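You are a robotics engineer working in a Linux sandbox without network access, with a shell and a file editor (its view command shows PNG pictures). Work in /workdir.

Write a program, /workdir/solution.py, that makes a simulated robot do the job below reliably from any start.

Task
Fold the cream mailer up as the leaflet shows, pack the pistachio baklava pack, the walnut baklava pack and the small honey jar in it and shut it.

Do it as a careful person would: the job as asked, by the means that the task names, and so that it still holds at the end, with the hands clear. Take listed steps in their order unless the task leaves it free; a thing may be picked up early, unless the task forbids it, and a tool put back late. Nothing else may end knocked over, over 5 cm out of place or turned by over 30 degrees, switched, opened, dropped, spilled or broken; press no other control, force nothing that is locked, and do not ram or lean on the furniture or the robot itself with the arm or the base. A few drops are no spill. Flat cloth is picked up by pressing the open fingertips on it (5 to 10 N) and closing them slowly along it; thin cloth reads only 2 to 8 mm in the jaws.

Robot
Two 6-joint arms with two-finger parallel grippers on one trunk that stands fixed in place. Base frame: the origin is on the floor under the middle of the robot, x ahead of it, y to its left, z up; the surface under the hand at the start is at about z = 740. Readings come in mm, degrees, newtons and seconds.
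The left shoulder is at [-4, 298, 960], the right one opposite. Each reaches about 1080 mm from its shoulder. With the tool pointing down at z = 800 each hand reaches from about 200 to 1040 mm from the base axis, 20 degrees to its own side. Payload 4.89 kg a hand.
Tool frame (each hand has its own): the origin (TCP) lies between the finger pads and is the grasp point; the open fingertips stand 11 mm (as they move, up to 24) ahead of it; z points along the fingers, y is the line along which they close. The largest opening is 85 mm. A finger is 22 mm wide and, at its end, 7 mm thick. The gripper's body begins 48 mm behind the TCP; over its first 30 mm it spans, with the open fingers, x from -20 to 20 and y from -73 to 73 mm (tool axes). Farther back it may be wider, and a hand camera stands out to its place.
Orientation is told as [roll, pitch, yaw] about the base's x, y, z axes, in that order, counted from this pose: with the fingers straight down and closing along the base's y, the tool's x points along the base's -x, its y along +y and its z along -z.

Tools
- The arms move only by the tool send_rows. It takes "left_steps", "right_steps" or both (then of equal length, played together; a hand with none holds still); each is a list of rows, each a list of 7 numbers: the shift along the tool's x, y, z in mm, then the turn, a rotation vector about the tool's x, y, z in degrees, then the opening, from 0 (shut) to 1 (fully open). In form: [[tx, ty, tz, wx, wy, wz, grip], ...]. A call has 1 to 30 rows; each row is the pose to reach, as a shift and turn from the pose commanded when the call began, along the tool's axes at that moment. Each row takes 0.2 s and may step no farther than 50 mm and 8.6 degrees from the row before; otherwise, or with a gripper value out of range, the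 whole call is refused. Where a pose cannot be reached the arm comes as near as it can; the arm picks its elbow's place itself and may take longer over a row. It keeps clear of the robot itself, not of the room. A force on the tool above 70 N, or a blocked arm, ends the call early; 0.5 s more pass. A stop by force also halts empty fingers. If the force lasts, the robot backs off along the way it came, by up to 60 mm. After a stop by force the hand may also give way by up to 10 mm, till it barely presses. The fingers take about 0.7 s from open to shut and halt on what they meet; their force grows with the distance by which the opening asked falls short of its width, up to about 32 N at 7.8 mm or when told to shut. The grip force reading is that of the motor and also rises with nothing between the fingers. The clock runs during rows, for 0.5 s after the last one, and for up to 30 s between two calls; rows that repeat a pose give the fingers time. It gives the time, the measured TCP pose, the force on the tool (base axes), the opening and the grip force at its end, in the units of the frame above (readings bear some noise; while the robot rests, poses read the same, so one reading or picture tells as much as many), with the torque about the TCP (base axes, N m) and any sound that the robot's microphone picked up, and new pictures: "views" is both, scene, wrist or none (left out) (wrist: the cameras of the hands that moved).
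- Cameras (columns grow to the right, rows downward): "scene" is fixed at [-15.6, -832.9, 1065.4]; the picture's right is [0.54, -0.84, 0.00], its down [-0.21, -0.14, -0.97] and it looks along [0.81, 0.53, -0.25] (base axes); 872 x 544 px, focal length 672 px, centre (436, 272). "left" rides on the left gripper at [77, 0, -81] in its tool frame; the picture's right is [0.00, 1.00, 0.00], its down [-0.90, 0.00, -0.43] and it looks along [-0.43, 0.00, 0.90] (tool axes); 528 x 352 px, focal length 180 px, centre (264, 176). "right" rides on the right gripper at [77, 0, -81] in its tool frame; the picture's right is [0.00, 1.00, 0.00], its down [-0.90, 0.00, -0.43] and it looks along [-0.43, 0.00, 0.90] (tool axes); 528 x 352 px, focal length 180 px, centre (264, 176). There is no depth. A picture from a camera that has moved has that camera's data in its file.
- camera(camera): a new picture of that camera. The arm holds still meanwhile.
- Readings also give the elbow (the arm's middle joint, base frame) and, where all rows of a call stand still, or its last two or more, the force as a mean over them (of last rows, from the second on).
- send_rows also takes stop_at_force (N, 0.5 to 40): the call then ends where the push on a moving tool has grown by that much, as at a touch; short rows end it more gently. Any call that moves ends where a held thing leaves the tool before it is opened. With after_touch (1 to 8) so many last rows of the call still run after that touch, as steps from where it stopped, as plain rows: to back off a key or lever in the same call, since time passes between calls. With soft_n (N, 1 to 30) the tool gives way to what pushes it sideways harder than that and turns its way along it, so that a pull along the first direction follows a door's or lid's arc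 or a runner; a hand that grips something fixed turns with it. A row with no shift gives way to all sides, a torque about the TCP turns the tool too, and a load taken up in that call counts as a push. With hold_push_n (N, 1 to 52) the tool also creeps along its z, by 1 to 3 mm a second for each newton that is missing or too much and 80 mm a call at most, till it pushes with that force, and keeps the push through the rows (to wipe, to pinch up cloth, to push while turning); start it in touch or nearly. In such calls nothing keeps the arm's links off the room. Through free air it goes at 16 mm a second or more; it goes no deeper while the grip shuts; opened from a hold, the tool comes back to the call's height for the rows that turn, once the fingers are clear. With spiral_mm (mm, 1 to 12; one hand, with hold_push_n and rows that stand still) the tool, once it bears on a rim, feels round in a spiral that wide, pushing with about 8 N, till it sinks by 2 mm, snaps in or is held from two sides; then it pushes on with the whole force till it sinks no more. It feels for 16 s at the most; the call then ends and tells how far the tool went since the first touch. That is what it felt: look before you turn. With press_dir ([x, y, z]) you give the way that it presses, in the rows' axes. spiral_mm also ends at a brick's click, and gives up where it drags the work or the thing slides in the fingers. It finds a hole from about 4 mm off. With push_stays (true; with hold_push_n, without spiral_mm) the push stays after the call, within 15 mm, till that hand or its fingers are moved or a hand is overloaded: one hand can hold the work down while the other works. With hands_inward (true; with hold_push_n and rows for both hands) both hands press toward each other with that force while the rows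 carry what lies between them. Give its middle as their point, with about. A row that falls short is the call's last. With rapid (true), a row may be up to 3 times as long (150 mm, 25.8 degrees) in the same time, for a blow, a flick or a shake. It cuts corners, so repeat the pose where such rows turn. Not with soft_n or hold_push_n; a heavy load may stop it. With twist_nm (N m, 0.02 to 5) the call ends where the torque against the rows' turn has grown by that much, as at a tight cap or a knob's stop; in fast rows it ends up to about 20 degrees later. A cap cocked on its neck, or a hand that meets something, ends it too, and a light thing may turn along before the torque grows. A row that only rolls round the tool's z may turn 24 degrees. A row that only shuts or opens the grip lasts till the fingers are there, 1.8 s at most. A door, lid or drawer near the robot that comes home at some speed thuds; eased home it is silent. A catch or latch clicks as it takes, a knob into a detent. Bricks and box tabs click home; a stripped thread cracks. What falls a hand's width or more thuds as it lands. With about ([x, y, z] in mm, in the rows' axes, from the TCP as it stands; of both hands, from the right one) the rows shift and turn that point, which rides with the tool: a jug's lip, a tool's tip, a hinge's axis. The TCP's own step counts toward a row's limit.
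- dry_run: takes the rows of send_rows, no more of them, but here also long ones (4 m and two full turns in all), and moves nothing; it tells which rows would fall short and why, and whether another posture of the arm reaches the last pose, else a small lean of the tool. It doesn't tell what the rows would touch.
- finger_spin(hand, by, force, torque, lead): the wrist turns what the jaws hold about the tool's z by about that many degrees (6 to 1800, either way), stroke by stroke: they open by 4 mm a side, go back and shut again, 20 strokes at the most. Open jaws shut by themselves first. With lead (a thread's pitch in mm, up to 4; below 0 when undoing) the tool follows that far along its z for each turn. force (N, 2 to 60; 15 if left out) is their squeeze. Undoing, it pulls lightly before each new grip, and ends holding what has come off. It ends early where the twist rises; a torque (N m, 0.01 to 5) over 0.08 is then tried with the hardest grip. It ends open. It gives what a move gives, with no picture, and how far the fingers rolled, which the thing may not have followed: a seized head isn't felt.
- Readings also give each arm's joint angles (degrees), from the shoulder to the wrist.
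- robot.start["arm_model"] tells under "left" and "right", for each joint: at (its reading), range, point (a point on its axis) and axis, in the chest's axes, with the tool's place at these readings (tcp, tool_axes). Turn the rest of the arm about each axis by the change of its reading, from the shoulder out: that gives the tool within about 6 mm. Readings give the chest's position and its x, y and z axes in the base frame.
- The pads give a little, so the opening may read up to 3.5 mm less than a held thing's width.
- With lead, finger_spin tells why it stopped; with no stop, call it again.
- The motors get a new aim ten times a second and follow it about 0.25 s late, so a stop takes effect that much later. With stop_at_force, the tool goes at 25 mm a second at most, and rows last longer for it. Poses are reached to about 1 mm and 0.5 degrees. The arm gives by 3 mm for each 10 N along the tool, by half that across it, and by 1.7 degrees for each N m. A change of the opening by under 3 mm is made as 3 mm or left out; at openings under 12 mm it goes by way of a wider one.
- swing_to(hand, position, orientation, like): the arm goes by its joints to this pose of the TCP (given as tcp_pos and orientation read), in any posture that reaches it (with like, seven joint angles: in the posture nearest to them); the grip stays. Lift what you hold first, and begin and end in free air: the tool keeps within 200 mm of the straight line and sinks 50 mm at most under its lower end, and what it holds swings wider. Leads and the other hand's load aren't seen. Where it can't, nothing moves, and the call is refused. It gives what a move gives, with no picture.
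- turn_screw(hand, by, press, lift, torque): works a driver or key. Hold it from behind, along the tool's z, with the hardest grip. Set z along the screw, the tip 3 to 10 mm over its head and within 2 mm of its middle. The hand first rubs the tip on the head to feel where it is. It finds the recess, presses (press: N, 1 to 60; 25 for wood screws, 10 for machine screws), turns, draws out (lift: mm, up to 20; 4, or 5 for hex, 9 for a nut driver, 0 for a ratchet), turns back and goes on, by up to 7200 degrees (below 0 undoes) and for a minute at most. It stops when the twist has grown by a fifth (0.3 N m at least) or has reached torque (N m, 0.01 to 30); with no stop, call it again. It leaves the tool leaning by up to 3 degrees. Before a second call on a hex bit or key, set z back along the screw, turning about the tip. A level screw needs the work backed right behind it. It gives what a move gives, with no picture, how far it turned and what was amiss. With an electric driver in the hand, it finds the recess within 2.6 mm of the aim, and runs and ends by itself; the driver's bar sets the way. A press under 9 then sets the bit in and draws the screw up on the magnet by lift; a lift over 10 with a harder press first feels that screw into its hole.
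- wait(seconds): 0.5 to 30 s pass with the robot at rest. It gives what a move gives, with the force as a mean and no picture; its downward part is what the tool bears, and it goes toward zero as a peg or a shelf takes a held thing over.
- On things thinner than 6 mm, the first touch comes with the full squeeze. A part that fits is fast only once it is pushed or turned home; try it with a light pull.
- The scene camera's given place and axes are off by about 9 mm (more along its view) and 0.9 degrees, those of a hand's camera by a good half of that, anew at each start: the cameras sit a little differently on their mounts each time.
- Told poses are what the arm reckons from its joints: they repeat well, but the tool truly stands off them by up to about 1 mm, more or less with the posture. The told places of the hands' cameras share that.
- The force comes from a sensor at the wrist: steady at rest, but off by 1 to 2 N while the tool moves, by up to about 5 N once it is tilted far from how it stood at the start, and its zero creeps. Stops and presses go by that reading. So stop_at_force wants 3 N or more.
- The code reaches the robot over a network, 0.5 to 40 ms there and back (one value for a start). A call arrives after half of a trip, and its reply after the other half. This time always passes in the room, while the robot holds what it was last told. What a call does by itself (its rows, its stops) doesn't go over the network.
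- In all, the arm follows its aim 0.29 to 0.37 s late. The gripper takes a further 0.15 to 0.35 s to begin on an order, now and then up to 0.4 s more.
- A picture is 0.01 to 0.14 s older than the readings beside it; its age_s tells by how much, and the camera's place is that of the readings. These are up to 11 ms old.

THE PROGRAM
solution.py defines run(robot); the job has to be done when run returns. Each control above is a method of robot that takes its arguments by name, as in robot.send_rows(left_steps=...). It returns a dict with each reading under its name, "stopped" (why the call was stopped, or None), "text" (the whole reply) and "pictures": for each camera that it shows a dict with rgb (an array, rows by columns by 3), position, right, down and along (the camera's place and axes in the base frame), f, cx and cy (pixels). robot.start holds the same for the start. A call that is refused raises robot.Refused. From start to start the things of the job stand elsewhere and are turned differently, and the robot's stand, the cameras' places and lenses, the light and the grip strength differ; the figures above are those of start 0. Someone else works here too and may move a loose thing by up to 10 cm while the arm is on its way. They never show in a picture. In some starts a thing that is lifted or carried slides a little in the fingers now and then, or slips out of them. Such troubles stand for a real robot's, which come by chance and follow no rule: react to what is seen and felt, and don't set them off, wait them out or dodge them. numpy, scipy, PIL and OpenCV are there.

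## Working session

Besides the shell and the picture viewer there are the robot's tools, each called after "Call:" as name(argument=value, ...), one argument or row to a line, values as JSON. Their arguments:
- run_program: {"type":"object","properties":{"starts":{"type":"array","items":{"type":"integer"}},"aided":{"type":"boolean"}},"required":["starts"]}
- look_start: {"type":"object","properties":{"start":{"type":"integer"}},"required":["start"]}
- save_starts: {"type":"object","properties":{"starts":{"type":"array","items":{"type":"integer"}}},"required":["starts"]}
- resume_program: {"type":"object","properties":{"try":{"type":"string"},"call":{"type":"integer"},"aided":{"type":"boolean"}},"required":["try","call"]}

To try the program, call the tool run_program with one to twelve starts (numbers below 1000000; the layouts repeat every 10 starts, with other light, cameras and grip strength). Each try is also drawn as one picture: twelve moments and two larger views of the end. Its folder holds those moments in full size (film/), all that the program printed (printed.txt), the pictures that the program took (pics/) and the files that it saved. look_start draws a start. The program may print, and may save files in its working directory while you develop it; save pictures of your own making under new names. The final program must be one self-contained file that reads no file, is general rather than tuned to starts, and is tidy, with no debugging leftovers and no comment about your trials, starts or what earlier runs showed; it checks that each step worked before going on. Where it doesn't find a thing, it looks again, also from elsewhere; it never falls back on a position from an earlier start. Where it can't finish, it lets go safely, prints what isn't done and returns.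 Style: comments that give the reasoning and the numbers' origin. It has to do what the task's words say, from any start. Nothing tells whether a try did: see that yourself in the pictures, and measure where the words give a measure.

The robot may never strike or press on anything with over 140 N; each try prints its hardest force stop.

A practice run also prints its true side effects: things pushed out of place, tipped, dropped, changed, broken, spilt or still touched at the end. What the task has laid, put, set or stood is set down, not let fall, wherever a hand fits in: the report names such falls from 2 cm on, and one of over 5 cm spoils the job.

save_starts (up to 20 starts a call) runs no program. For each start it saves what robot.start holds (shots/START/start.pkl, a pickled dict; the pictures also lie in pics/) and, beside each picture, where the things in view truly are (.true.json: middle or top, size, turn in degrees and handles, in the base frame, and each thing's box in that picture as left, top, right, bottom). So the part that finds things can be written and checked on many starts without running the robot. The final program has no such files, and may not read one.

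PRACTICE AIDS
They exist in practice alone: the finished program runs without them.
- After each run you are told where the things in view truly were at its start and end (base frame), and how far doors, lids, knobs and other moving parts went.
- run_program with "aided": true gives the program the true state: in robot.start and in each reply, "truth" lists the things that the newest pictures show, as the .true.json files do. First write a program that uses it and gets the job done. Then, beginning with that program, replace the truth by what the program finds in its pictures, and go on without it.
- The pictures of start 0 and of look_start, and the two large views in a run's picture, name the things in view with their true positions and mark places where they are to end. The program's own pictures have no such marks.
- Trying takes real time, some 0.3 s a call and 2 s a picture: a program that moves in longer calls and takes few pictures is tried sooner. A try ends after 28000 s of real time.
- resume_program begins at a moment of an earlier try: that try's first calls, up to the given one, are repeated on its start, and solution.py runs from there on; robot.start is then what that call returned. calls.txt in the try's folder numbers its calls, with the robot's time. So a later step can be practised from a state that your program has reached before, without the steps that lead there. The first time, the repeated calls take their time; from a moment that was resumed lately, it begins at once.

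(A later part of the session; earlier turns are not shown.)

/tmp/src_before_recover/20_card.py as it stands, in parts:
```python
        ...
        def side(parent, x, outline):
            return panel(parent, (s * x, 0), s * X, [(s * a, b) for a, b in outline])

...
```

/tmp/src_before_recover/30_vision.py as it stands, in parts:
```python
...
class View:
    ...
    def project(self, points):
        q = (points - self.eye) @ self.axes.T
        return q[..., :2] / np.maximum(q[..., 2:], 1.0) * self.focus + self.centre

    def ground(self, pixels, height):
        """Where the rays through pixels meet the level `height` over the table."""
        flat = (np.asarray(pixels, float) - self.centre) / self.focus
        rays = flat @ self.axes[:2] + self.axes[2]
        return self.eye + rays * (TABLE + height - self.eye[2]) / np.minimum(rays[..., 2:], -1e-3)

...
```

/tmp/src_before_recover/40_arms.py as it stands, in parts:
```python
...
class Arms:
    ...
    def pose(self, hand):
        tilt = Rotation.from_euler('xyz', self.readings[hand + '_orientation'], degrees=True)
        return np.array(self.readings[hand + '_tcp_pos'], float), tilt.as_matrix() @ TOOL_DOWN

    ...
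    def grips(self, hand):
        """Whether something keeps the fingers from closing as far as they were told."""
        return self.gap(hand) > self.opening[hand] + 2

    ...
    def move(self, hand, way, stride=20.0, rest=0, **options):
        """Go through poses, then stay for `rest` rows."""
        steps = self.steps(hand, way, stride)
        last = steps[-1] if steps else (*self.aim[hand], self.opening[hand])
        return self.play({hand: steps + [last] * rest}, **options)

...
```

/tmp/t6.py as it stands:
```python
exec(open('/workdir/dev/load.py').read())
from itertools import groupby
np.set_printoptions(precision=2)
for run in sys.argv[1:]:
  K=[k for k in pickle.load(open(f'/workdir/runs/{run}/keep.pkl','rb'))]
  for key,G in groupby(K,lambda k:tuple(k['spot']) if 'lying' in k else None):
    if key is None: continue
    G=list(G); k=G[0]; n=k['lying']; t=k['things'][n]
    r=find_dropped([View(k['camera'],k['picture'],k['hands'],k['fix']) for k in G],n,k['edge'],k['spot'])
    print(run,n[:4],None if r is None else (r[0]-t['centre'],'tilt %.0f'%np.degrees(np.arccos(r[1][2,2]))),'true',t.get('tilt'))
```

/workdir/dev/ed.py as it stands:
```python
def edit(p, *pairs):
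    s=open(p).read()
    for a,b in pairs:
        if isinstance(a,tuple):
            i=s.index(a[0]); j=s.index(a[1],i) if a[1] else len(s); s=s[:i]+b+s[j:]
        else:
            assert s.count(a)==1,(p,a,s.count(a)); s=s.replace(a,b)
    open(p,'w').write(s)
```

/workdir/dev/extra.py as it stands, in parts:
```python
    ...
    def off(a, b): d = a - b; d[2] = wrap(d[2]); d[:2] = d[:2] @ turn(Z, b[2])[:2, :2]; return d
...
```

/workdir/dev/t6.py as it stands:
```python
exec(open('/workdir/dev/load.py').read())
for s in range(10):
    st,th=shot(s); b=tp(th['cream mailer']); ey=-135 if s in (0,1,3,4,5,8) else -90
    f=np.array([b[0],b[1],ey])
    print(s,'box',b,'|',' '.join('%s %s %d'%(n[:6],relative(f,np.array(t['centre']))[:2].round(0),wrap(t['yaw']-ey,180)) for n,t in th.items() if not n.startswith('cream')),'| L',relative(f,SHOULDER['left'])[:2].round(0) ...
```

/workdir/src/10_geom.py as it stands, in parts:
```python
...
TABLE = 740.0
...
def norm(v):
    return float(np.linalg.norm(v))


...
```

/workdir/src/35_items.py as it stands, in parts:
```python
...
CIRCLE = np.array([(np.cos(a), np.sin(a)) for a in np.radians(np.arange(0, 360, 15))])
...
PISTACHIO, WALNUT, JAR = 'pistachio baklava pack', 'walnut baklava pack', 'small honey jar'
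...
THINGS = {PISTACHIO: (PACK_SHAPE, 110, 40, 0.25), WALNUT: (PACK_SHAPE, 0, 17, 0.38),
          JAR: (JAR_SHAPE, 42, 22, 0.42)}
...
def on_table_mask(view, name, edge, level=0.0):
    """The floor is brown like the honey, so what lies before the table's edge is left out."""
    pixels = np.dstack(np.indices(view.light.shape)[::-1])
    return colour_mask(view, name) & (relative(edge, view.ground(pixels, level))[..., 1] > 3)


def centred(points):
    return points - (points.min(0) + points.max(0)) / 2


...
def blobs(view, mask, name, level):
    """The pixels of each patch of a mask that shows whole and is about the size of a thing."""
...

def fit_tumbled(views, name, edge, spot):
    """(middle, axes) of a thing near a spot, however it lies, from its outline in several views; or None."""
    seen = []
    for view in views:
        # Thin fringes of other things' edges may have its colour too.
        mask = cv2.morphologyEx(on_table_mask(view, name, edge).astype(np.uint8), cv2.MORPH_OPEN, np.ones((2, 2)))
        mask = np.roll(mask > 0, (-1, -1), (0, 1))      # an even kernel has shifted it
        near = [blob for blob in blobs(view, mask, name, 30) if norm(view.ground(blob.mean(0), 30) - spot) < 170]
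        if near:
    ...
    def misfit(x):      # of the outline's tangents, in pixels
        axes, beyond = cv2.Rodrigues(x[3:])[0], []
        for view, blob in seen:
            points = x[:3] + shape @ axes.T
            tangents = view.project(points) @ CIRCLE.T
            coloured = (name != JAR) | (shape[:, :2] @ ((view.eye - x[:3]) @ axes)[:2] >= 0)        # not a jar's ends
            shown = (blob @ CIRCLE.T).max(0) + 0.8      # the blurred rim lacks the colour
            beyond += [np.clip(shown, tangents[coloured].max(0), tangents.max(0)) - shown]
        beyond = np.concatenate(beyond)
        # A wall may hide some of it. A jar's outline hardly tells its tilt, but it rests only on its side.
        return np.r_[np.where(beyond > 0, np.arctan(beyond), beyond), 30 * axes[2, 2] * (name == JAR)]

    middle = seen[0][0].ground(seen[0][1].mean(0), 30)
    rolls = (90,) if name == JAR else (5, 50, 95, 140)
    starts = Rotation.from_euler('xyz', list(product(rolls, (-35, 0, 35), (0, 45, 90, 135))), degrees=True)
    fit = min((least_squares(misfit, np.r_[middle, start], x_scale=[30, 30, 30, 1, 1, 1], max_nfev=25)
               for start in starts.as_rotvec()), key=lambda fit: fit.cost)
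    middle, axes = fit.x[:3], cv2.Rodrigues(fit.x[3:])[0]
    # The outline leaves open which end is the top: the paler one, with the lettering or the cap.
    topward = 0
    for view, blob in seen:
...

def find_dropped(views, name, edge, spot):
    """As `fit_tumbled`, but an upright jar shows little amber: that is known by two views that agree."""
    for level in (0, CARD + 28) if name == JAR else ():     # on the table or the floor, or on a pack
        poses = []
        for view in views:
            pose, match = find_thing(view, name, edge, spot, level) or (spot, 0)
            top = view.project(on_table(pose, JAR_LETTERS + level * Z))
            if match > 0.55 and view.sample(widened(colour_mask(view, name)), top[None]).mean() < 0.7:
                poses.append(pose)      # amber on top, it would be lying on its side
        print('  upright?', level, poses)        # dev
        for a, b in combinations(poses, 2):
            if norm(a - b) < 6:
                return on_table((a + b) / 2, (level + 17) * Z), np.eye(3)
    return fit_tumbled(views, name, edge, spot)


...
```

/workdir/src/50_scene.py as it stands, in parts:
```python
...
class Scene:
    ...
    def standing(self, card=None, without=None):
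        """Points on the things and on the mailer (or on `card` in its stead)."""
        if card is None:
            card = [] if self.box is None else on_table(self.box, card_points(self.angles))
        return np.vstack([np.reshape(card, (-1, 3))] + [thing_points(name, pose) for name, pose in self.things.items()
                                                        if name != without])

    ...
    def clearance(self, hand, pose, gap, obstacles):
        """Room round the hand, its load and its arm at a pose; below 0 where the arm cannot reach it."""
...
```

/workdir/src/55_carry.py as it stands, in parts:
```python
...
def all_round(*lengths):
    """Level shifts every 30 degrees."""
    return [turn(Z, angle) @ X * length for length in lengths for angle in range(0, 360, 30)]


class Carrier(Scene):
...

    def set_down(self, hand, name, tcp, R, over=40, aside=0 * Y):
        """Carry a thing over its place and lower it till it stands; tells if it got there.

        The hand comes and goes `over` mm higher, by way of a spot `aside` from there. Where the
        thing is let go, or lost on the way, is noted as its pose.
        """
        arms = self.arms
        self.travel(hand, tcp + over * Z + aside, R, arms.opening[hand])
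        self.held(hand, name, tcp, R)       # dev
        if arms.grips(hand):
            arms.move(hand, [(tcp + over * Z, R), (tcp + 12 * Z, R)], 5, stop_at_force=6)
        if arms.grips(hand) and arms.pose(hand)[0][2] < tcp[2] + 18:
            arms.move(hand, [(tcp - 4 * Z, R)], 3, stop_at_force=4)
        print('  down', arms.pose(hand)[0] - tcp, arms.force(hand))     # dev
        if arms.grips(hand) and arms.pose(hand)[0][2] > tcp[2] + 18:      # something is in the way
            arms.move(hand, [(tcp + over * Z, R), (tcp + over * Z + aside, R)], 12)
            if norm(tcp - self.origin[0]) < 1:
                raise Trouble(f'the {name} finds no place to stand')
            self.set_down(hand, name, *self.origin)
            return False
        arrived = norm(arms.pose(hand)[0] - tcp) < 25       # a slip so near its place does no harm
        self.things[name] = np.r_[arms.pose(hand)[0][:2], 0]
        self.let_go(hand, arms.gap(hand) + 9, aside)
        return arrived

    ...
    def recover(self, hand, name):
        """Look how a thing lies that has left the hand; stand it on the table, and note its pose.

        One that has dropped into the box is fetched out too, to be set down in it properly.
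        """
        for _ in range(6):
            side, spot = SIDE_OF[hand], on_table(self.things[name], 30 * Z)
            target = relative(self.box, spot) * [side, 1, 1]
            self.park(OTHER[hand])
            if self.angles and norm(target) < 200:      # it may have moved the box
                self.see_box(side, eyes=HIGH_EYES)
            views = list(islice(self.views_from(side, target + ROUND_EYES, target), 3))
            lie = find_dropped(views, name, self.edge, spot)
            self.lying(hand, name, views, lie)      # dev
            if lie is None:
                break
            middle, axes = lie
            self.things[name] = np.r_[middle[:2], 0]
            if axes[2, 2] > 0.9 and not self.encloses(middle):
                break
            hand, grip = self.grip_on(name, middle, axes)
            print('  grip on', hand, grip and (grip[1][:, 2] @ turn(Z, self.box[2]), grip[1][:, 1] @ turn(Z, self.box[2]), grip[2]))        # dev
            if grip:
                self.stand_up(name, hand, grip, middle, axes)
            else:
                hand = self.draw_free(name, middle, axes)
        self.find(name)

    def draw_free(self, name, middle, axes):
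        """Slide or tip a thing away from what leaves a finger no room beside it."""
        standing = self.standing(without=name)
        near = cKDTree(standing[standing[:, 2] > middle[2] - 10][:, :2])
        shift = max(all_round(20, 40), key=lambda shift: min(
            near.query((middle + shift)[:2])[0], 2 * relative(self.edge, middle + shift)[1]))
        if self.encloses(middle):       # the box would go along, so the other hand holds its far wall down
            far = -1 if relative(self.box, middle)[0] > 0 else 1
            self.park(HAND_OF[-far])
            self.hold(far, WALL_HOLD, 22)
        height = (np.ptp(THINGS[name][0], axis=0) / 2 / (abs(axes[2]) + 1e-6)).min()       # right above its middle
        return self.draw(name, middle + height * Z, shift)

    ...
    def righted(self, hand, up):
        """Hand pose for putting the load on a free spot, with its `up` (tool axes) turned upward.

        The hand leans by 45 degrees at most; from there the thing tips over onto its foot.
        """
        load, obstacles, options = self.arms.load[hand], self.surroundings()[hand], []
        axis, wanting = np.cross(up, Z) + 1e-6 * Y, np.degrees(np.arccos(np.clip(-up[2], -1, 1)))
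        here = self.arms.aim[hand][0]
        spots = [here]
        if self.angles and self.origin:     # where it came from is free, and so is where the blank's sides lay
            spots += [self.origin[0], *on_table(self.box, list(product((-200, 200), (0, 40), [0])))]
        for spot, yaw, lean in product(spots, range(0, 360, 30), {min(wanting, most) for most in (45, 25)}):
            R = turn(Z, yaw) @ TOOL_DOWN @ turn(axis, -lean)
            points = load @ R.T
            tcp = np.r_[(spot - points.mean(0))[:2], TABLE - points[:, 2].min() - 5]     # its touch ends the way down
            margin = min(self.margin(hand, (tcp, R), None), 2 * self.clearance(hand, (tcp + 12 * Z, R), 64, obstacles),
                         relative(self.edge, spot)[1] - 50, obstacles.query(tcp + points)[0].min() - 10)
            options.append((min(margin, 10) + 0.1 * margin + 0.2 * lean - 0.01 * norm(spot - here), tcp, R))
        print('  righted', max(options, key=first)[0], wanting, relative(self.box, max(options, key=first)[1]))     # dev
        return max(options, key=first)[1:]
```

View /tmp/a.png

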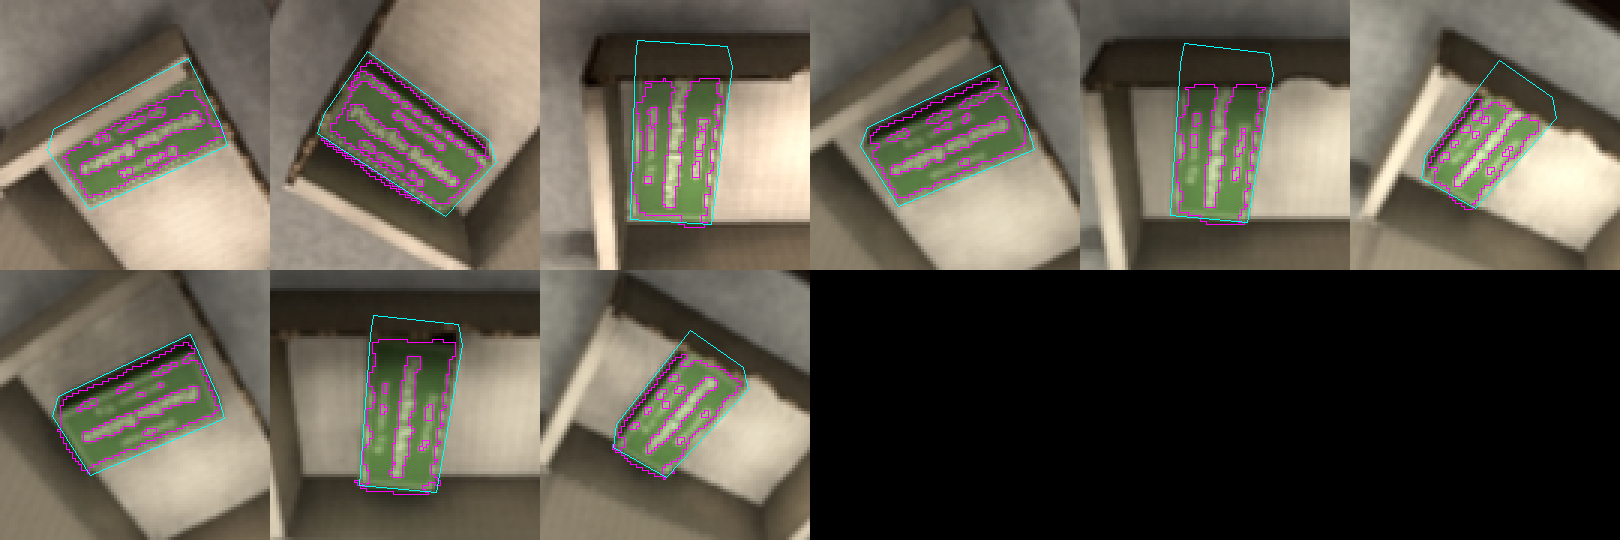

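```bash
cd /workdir; python3 - <<'E'
exec(open('dev/ed.py').read())
edit('src/35_items.py',
(("def fit_tumbled(","    middle = seen[0][0].ground("),
'''def fit_tumbled(views, name, edge, spot, card):
    """(middle, axes) of a thing near a spot, however it lies, from its outline in several views; or None.

    `card` are points on the mailer, whose walls may hide some of the outline.
    """
    shape, seen = centred(THINGS[name][0]), []
    for view in views:
        # Thin fringes of other things' edges may have its colour too.
        mask = cv2.morphologyEx(on_table_mask(view, name, edge).astype(np.uint8), cv2.MORPH_OPEN, np.ones((2, 2)))
        mask = np.roll(mask > 0, (-1, -1), (0, 1))      # an even kernel has shifted it
        near = [blob for blob in blobs(view, mask, name, 30) if norm(view.ground(blob.mean(0), 30) - spot) < 170]
        if near:
            blob = max(near, key=len)
            rims = cKDTree(view.project(card[card[:, 2] > TABLE + 55]))
            whole = rims.query(blob[(blob @ CIRCLE.T).argmax(0)])[0] > 4
            seen.append((view, blob, (blob @ CIRCLE.T).max(0) + 0.8, whole))        # the blurred rim lacks the colour
    if len(seen) < 2:
        return None

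    def misfit(x):      # of the outline's tangents, in pixels
        axes, beyond = cv2.Rodrigues(x[3:])[0], []
        for view, _, shown, whole in seen:
            tangents = view.project(x[:3] + shape @ axes.T) @ CIRCLE.T
            coloured = (name != JAR) | (shape[:, :2] @ ((view.eye - x[:3]) @ axes)[:2] >= 0)        # not a jar's ends
            missing = np.maximum(tangents[coloured].max(0) - shown, 0)      # also where it is too dark
            beyond += [np.arctan(missing) * np.where(whole, 1, 0.2) + np.minimum(tangents.max(0) - shown, 0)]
        # A jar's outline hardly tells its tilt, but it rests only on its side.
        return np.r_[np.concatenate(beyond), 30 * axes[2, 2] * (name == JAR)]

'''),
("    for view, blob in seen:\n        hull","    for view, blob, _, _ in seen:\n        hull"),
("def find_dropped(views, name, edge, spot):","def find_dropped(views, name, edge, spot, card):"),
("return fit_tumbled(views, name, edge, spot)","return fit_tumbled(views, name, edge, spot, card)"))
edit('src/55_carry.py',
("find_dropped(views, name, self.edge, spot)","find_dropped(views, name, self.edge, spot, self.standing())"),
("over=40, aside=0 * Y):\n        \"\"\"Carry","over=40, aside=0 * Y, doubt=4):\n        \"\"\"Carry"),
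("""by way of a spot `aside` from there. Where the
        thing is let go, or lost on the way, is noted as its pose.""","""by way of a spot `aside` from there; the
        height may be `doubt` mm off. Where the thing is let go, or lost on the way, is noted as its pose."""),
("""        if arms.grips(hand) and arms.pose(hand)[0][2] < tcp[2] + 18:
            arms.move(hand, [(tcp - 4 * Z, R)], 3, stop_at_force=4)
""","""        if arms.grips(hand) and arms.pose(hand)[0][2] < tcp[2] + 14 + doubt:
            arms.move(hand, [(tcp - doubt * Z, R)], 3, stop_at_force=4)
"""),
("arms.pose(hand)[0][2] > tcp[2] + 18:      # something","arms.pose(hand)[0][2] > tcp[2] + 14 + doubt:      # something"),
("        self.set_down(hand, name, *self.origin)\n\n    def righted","        self.set_down(hand, name, *self.origin, 55, doubt=25)\n\n    def righted"),
("TABLE - points[:, 2].min() - 5]     # its touch ends the way down","TABLE - points[:, 2].min()]"),
("self.clearance(hand, (tcp + 12 * Z, R), 64, obstacles)","self.clearance(hand, (tcp + 7 * Z, R), 64, obstacles)"),
("""        shift = max(all_round(20, 40), key=lambda shift: min(
""","""        shift = max(all_round(20, 40), key=lambda shift: 0.2 * norm(shift) + min(
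"""))
E
sed -i "s/k\['spot'\])$/k['spot'],on_table(k['box'],card_points(UPRIGHT)))/" /tmp/t6.py; python3 /tmp/t6.py 091_start54 094_start54 095_start54 096_start59 098_start59 | grep -v "upright?\|tumbled" | cut -c1-140
```

```text
091_start54 pist (array([-2.16,  1.2 ,  0.25]), 'tilt 45') true 45
091_start54 pist (array([ 2.25, -0.25, -2.71]), 'tilt 12') true 0
091_start54 waln (array([ 1.39,  0.45, -1.02]), 'tilt 5') true 0
091_start54 waln (array([ 1.68, -0.  , -2.39]), 'tilt 10') true 0
091_start54 smal (array([ 0.09, -0.83,  1.  ]), 'tilt 0') true 0
094_start54 pist (array([ 0.17, -1.17,  0.68]), 'tilt 91') true 90
094_start54 pist (array([ 1.88,  0.01, -0.21]), 'tilt 92') true 90
094_start54 pist (array([ 1.75, -0.43, -1.14]), 'tilt 14') true 0
094_start54 pist (array([ 2.07, -0.75, -3.03]), 'tilt 6') true 180
094_start54 waln (array([ 1.29,  0.58, -1.21]), 'tilt 2') true 0
094_start54 waln (array([ 1.44, -0.6 , -1.17]), 'tilt 12') true 0
094_start54 waln (array([ 0.77,  0.54, -0.89]), 'tilt 33') true 33
094_start54 waln (array([ 2.65,  0.33, -2.3 ]), 'tilt 12') true 0
094_start54 smal (array([ 0.22, -1.06, -0.74]), 'tilt 90') true 89
094_start54 smal (array([ 1.13, -0.69, -3.58]), 'tilt 90') true 89
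094_start54 smal (array([ 0.88, -0.34, -4.19]), 'tilt 90') true 89
095_start54 smal (array([-0.8 , -1.24,  0.02]), 'tilt 90') true 89
095_start54 smal (array([-0.35, -1.49,  1.  ]), 'tilt 0') true 0
095_start54 smal (array([-2.06,  3.56,  7.16]), 'tilt 88') true 90
095_start54 smal (array([-0.57, -0.64,  1.  ]), 'tilt 0') true 0
096_start59 smal (array([-1.63,  0.01,  1.  ]), 'tilt 0') true 0
096_start59 smal (array([-3.14,  0.06,  1.6 ]), 'tilt 86') true 89
098_start59 pist (array([-8.03,  3.6 , 19.19]), 'tilt 19') true 0
098_start59 pist (array([-1.77,  0.32, -1.37]), 'tilt 80') true 0
098_start59 pist (array([ 2.84, -0.34,  4.76]), 'tilt 11') true 0
```

```bash
cd /workdir; python3 - <<'E'
exec(open('dev/ed.py').read())
edit('src/35_items.py',
("""        # A jar's outline hardly tells its tilt, but it rests only on its side.
        return np.r_[np.concatenate(beyond), 30 * axes[2, 2] * (name == JAR)]
""","""        # It rests on the table, the box's floor or a pack; a jar, whose outline hardly tells, on its side.
        lowest = x[2] + (shape @ axes[2]).min() - TABLE
        return np.r_[np.concatenate(beyond), min(abs(lowest - 1), abs(lowest - 31)), 30 * axes[2, 2] * (name == JAR)]
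"""))
E
python3 /tmp/t6.py 091_start54 094_start54 095_start54 096_start59 098_start59 | grep -v "upright?\|tumbled" | cut -c1-140
```

```text
091_start54 pist (array([-1.73,  1.14, -0.58]), 'tilt 45') true 45
091_start54 pist (array([ 1.39, -0.4 ,  2.45]), 'tilt 3') true 0
091_start54 waln (array([1.17, 0.69, 0.24]), 'tilt 3') true 0
091_start54 waln (array([ 0.88, -0.77, -0.68]), 'tilt 0') true 0
091_start54 smal (array([ 0.09, -0.83,  1.  ]), 'tilt 0') true 0
094_start54 pist (array([ 0.36, -1.29,  0.12]), 'tilt 91') true 90
094_start54 pist (array([ 1.88,  0.02, -0.19]), 'tilt 92') true 90
094_start54 pist (array([0.9 , 0.13, 0.19]), 'tilt 0') true 0
094_start54 pist (array([ 1.06,  0.53, -1.12]), 'tilt 0') true 180
094_start54 waln (array([ 1.  ,  0.3 , -0.11]), 'tilt 0') true 0
094_start54 waln (array([ 0.79,  0.72, -0.48]), 'tilt 0') true 0
094_start54 waln (array([ 0.64,  0.61, -0.46]), 'tilt 33') true 33
094_start54 waln (array([ 1.82, -0.34,  0.34]), 'tilt 0') true 0
094_start54 smal (array([ 0.31, -1.26, -1.28]), 'tilt 89') true 89
094_start54 smal (array([-0.03, -0.11, -0.45]), 'tilt 90') true 89
094_start54 smal (array([-0.35,  0.3 , -0.51]), 'tilt 90') true 89
095_start54 smal (array([-0.42, -1.4 , -0.98]), 'tilt 89') true 89
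095_start54 smal (array([-0.35, -1.49,  1.  ]), 'tilt 0') true 0
095_start54 smal (array([-0.57,  2.73,  3.02]), 'tilt 89') true 90
095_start54 smal (array([-0.57, -0.64,  1.  ]), 'tilt 0') true 0
096_start59 smal (array([-1.63,  0.01,  1.  ]), 'tilt 0') true 0
096_start59 smal (array([-3.  ,  0.04,  1.4 ]), 'tilt 86') true 89
098_start59 pist (array([-7.35,  0.28,  7.48]), 'tilt 26') true 0
098_start59 pist (array([-9.06, -3.56, 11.83]), 'tilt 49') true 0
098_start59 pist (array([ 2.15, -0.39,  6.53]), 'tilt 12') true 0
```

```bash
cd /workdir && ls && wc -l src/*.py && cat dev/steps.sh && cat dev/final.py
```

```text
dev
geo0.py
pics
runs
shots
solution.py
src
start0
view
   219 src/10_geom.py
    75 src/20_card.py
    24 src/25_push.py
   211 src/30_vision.py
   198 src/35_items.py
   139 src/37_folded.py
   157 src/40_arms.py
   207 src/45_moves.py
   359 src/50_scene.py
   285 src/55_carry.py
   534 src/60_job.py
    23 src/70_run.py
  2431 total
START="survey choose_places put_things_ready"
FOLD="fold_up"
PACK="j.pack(PISTACHIO) j.pack(WALNUT) j.pack(JAR)"
ALL="$START $FOLD $PACK shut"
"""src/*.py without the dev lines -> solution.py"""
import glob,re
L=''.join(open(f).read() for f in sorted(glob.glob('/workdir/src/*.py'))).split('\n')
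out='\n'.join(l for l in L if not l.rstrip().endswith('# dev') and not l.strip().startswith('self.note('))
compile(out,'solution.py','exec'); open('/workdir/solution.py','w').write(out)
print(out.count('\n'),'lines')
for i,l in enumerate(out.split('\n'),1):
    if len(l)>120: print(i,len(l),l.strip()[:150])
```

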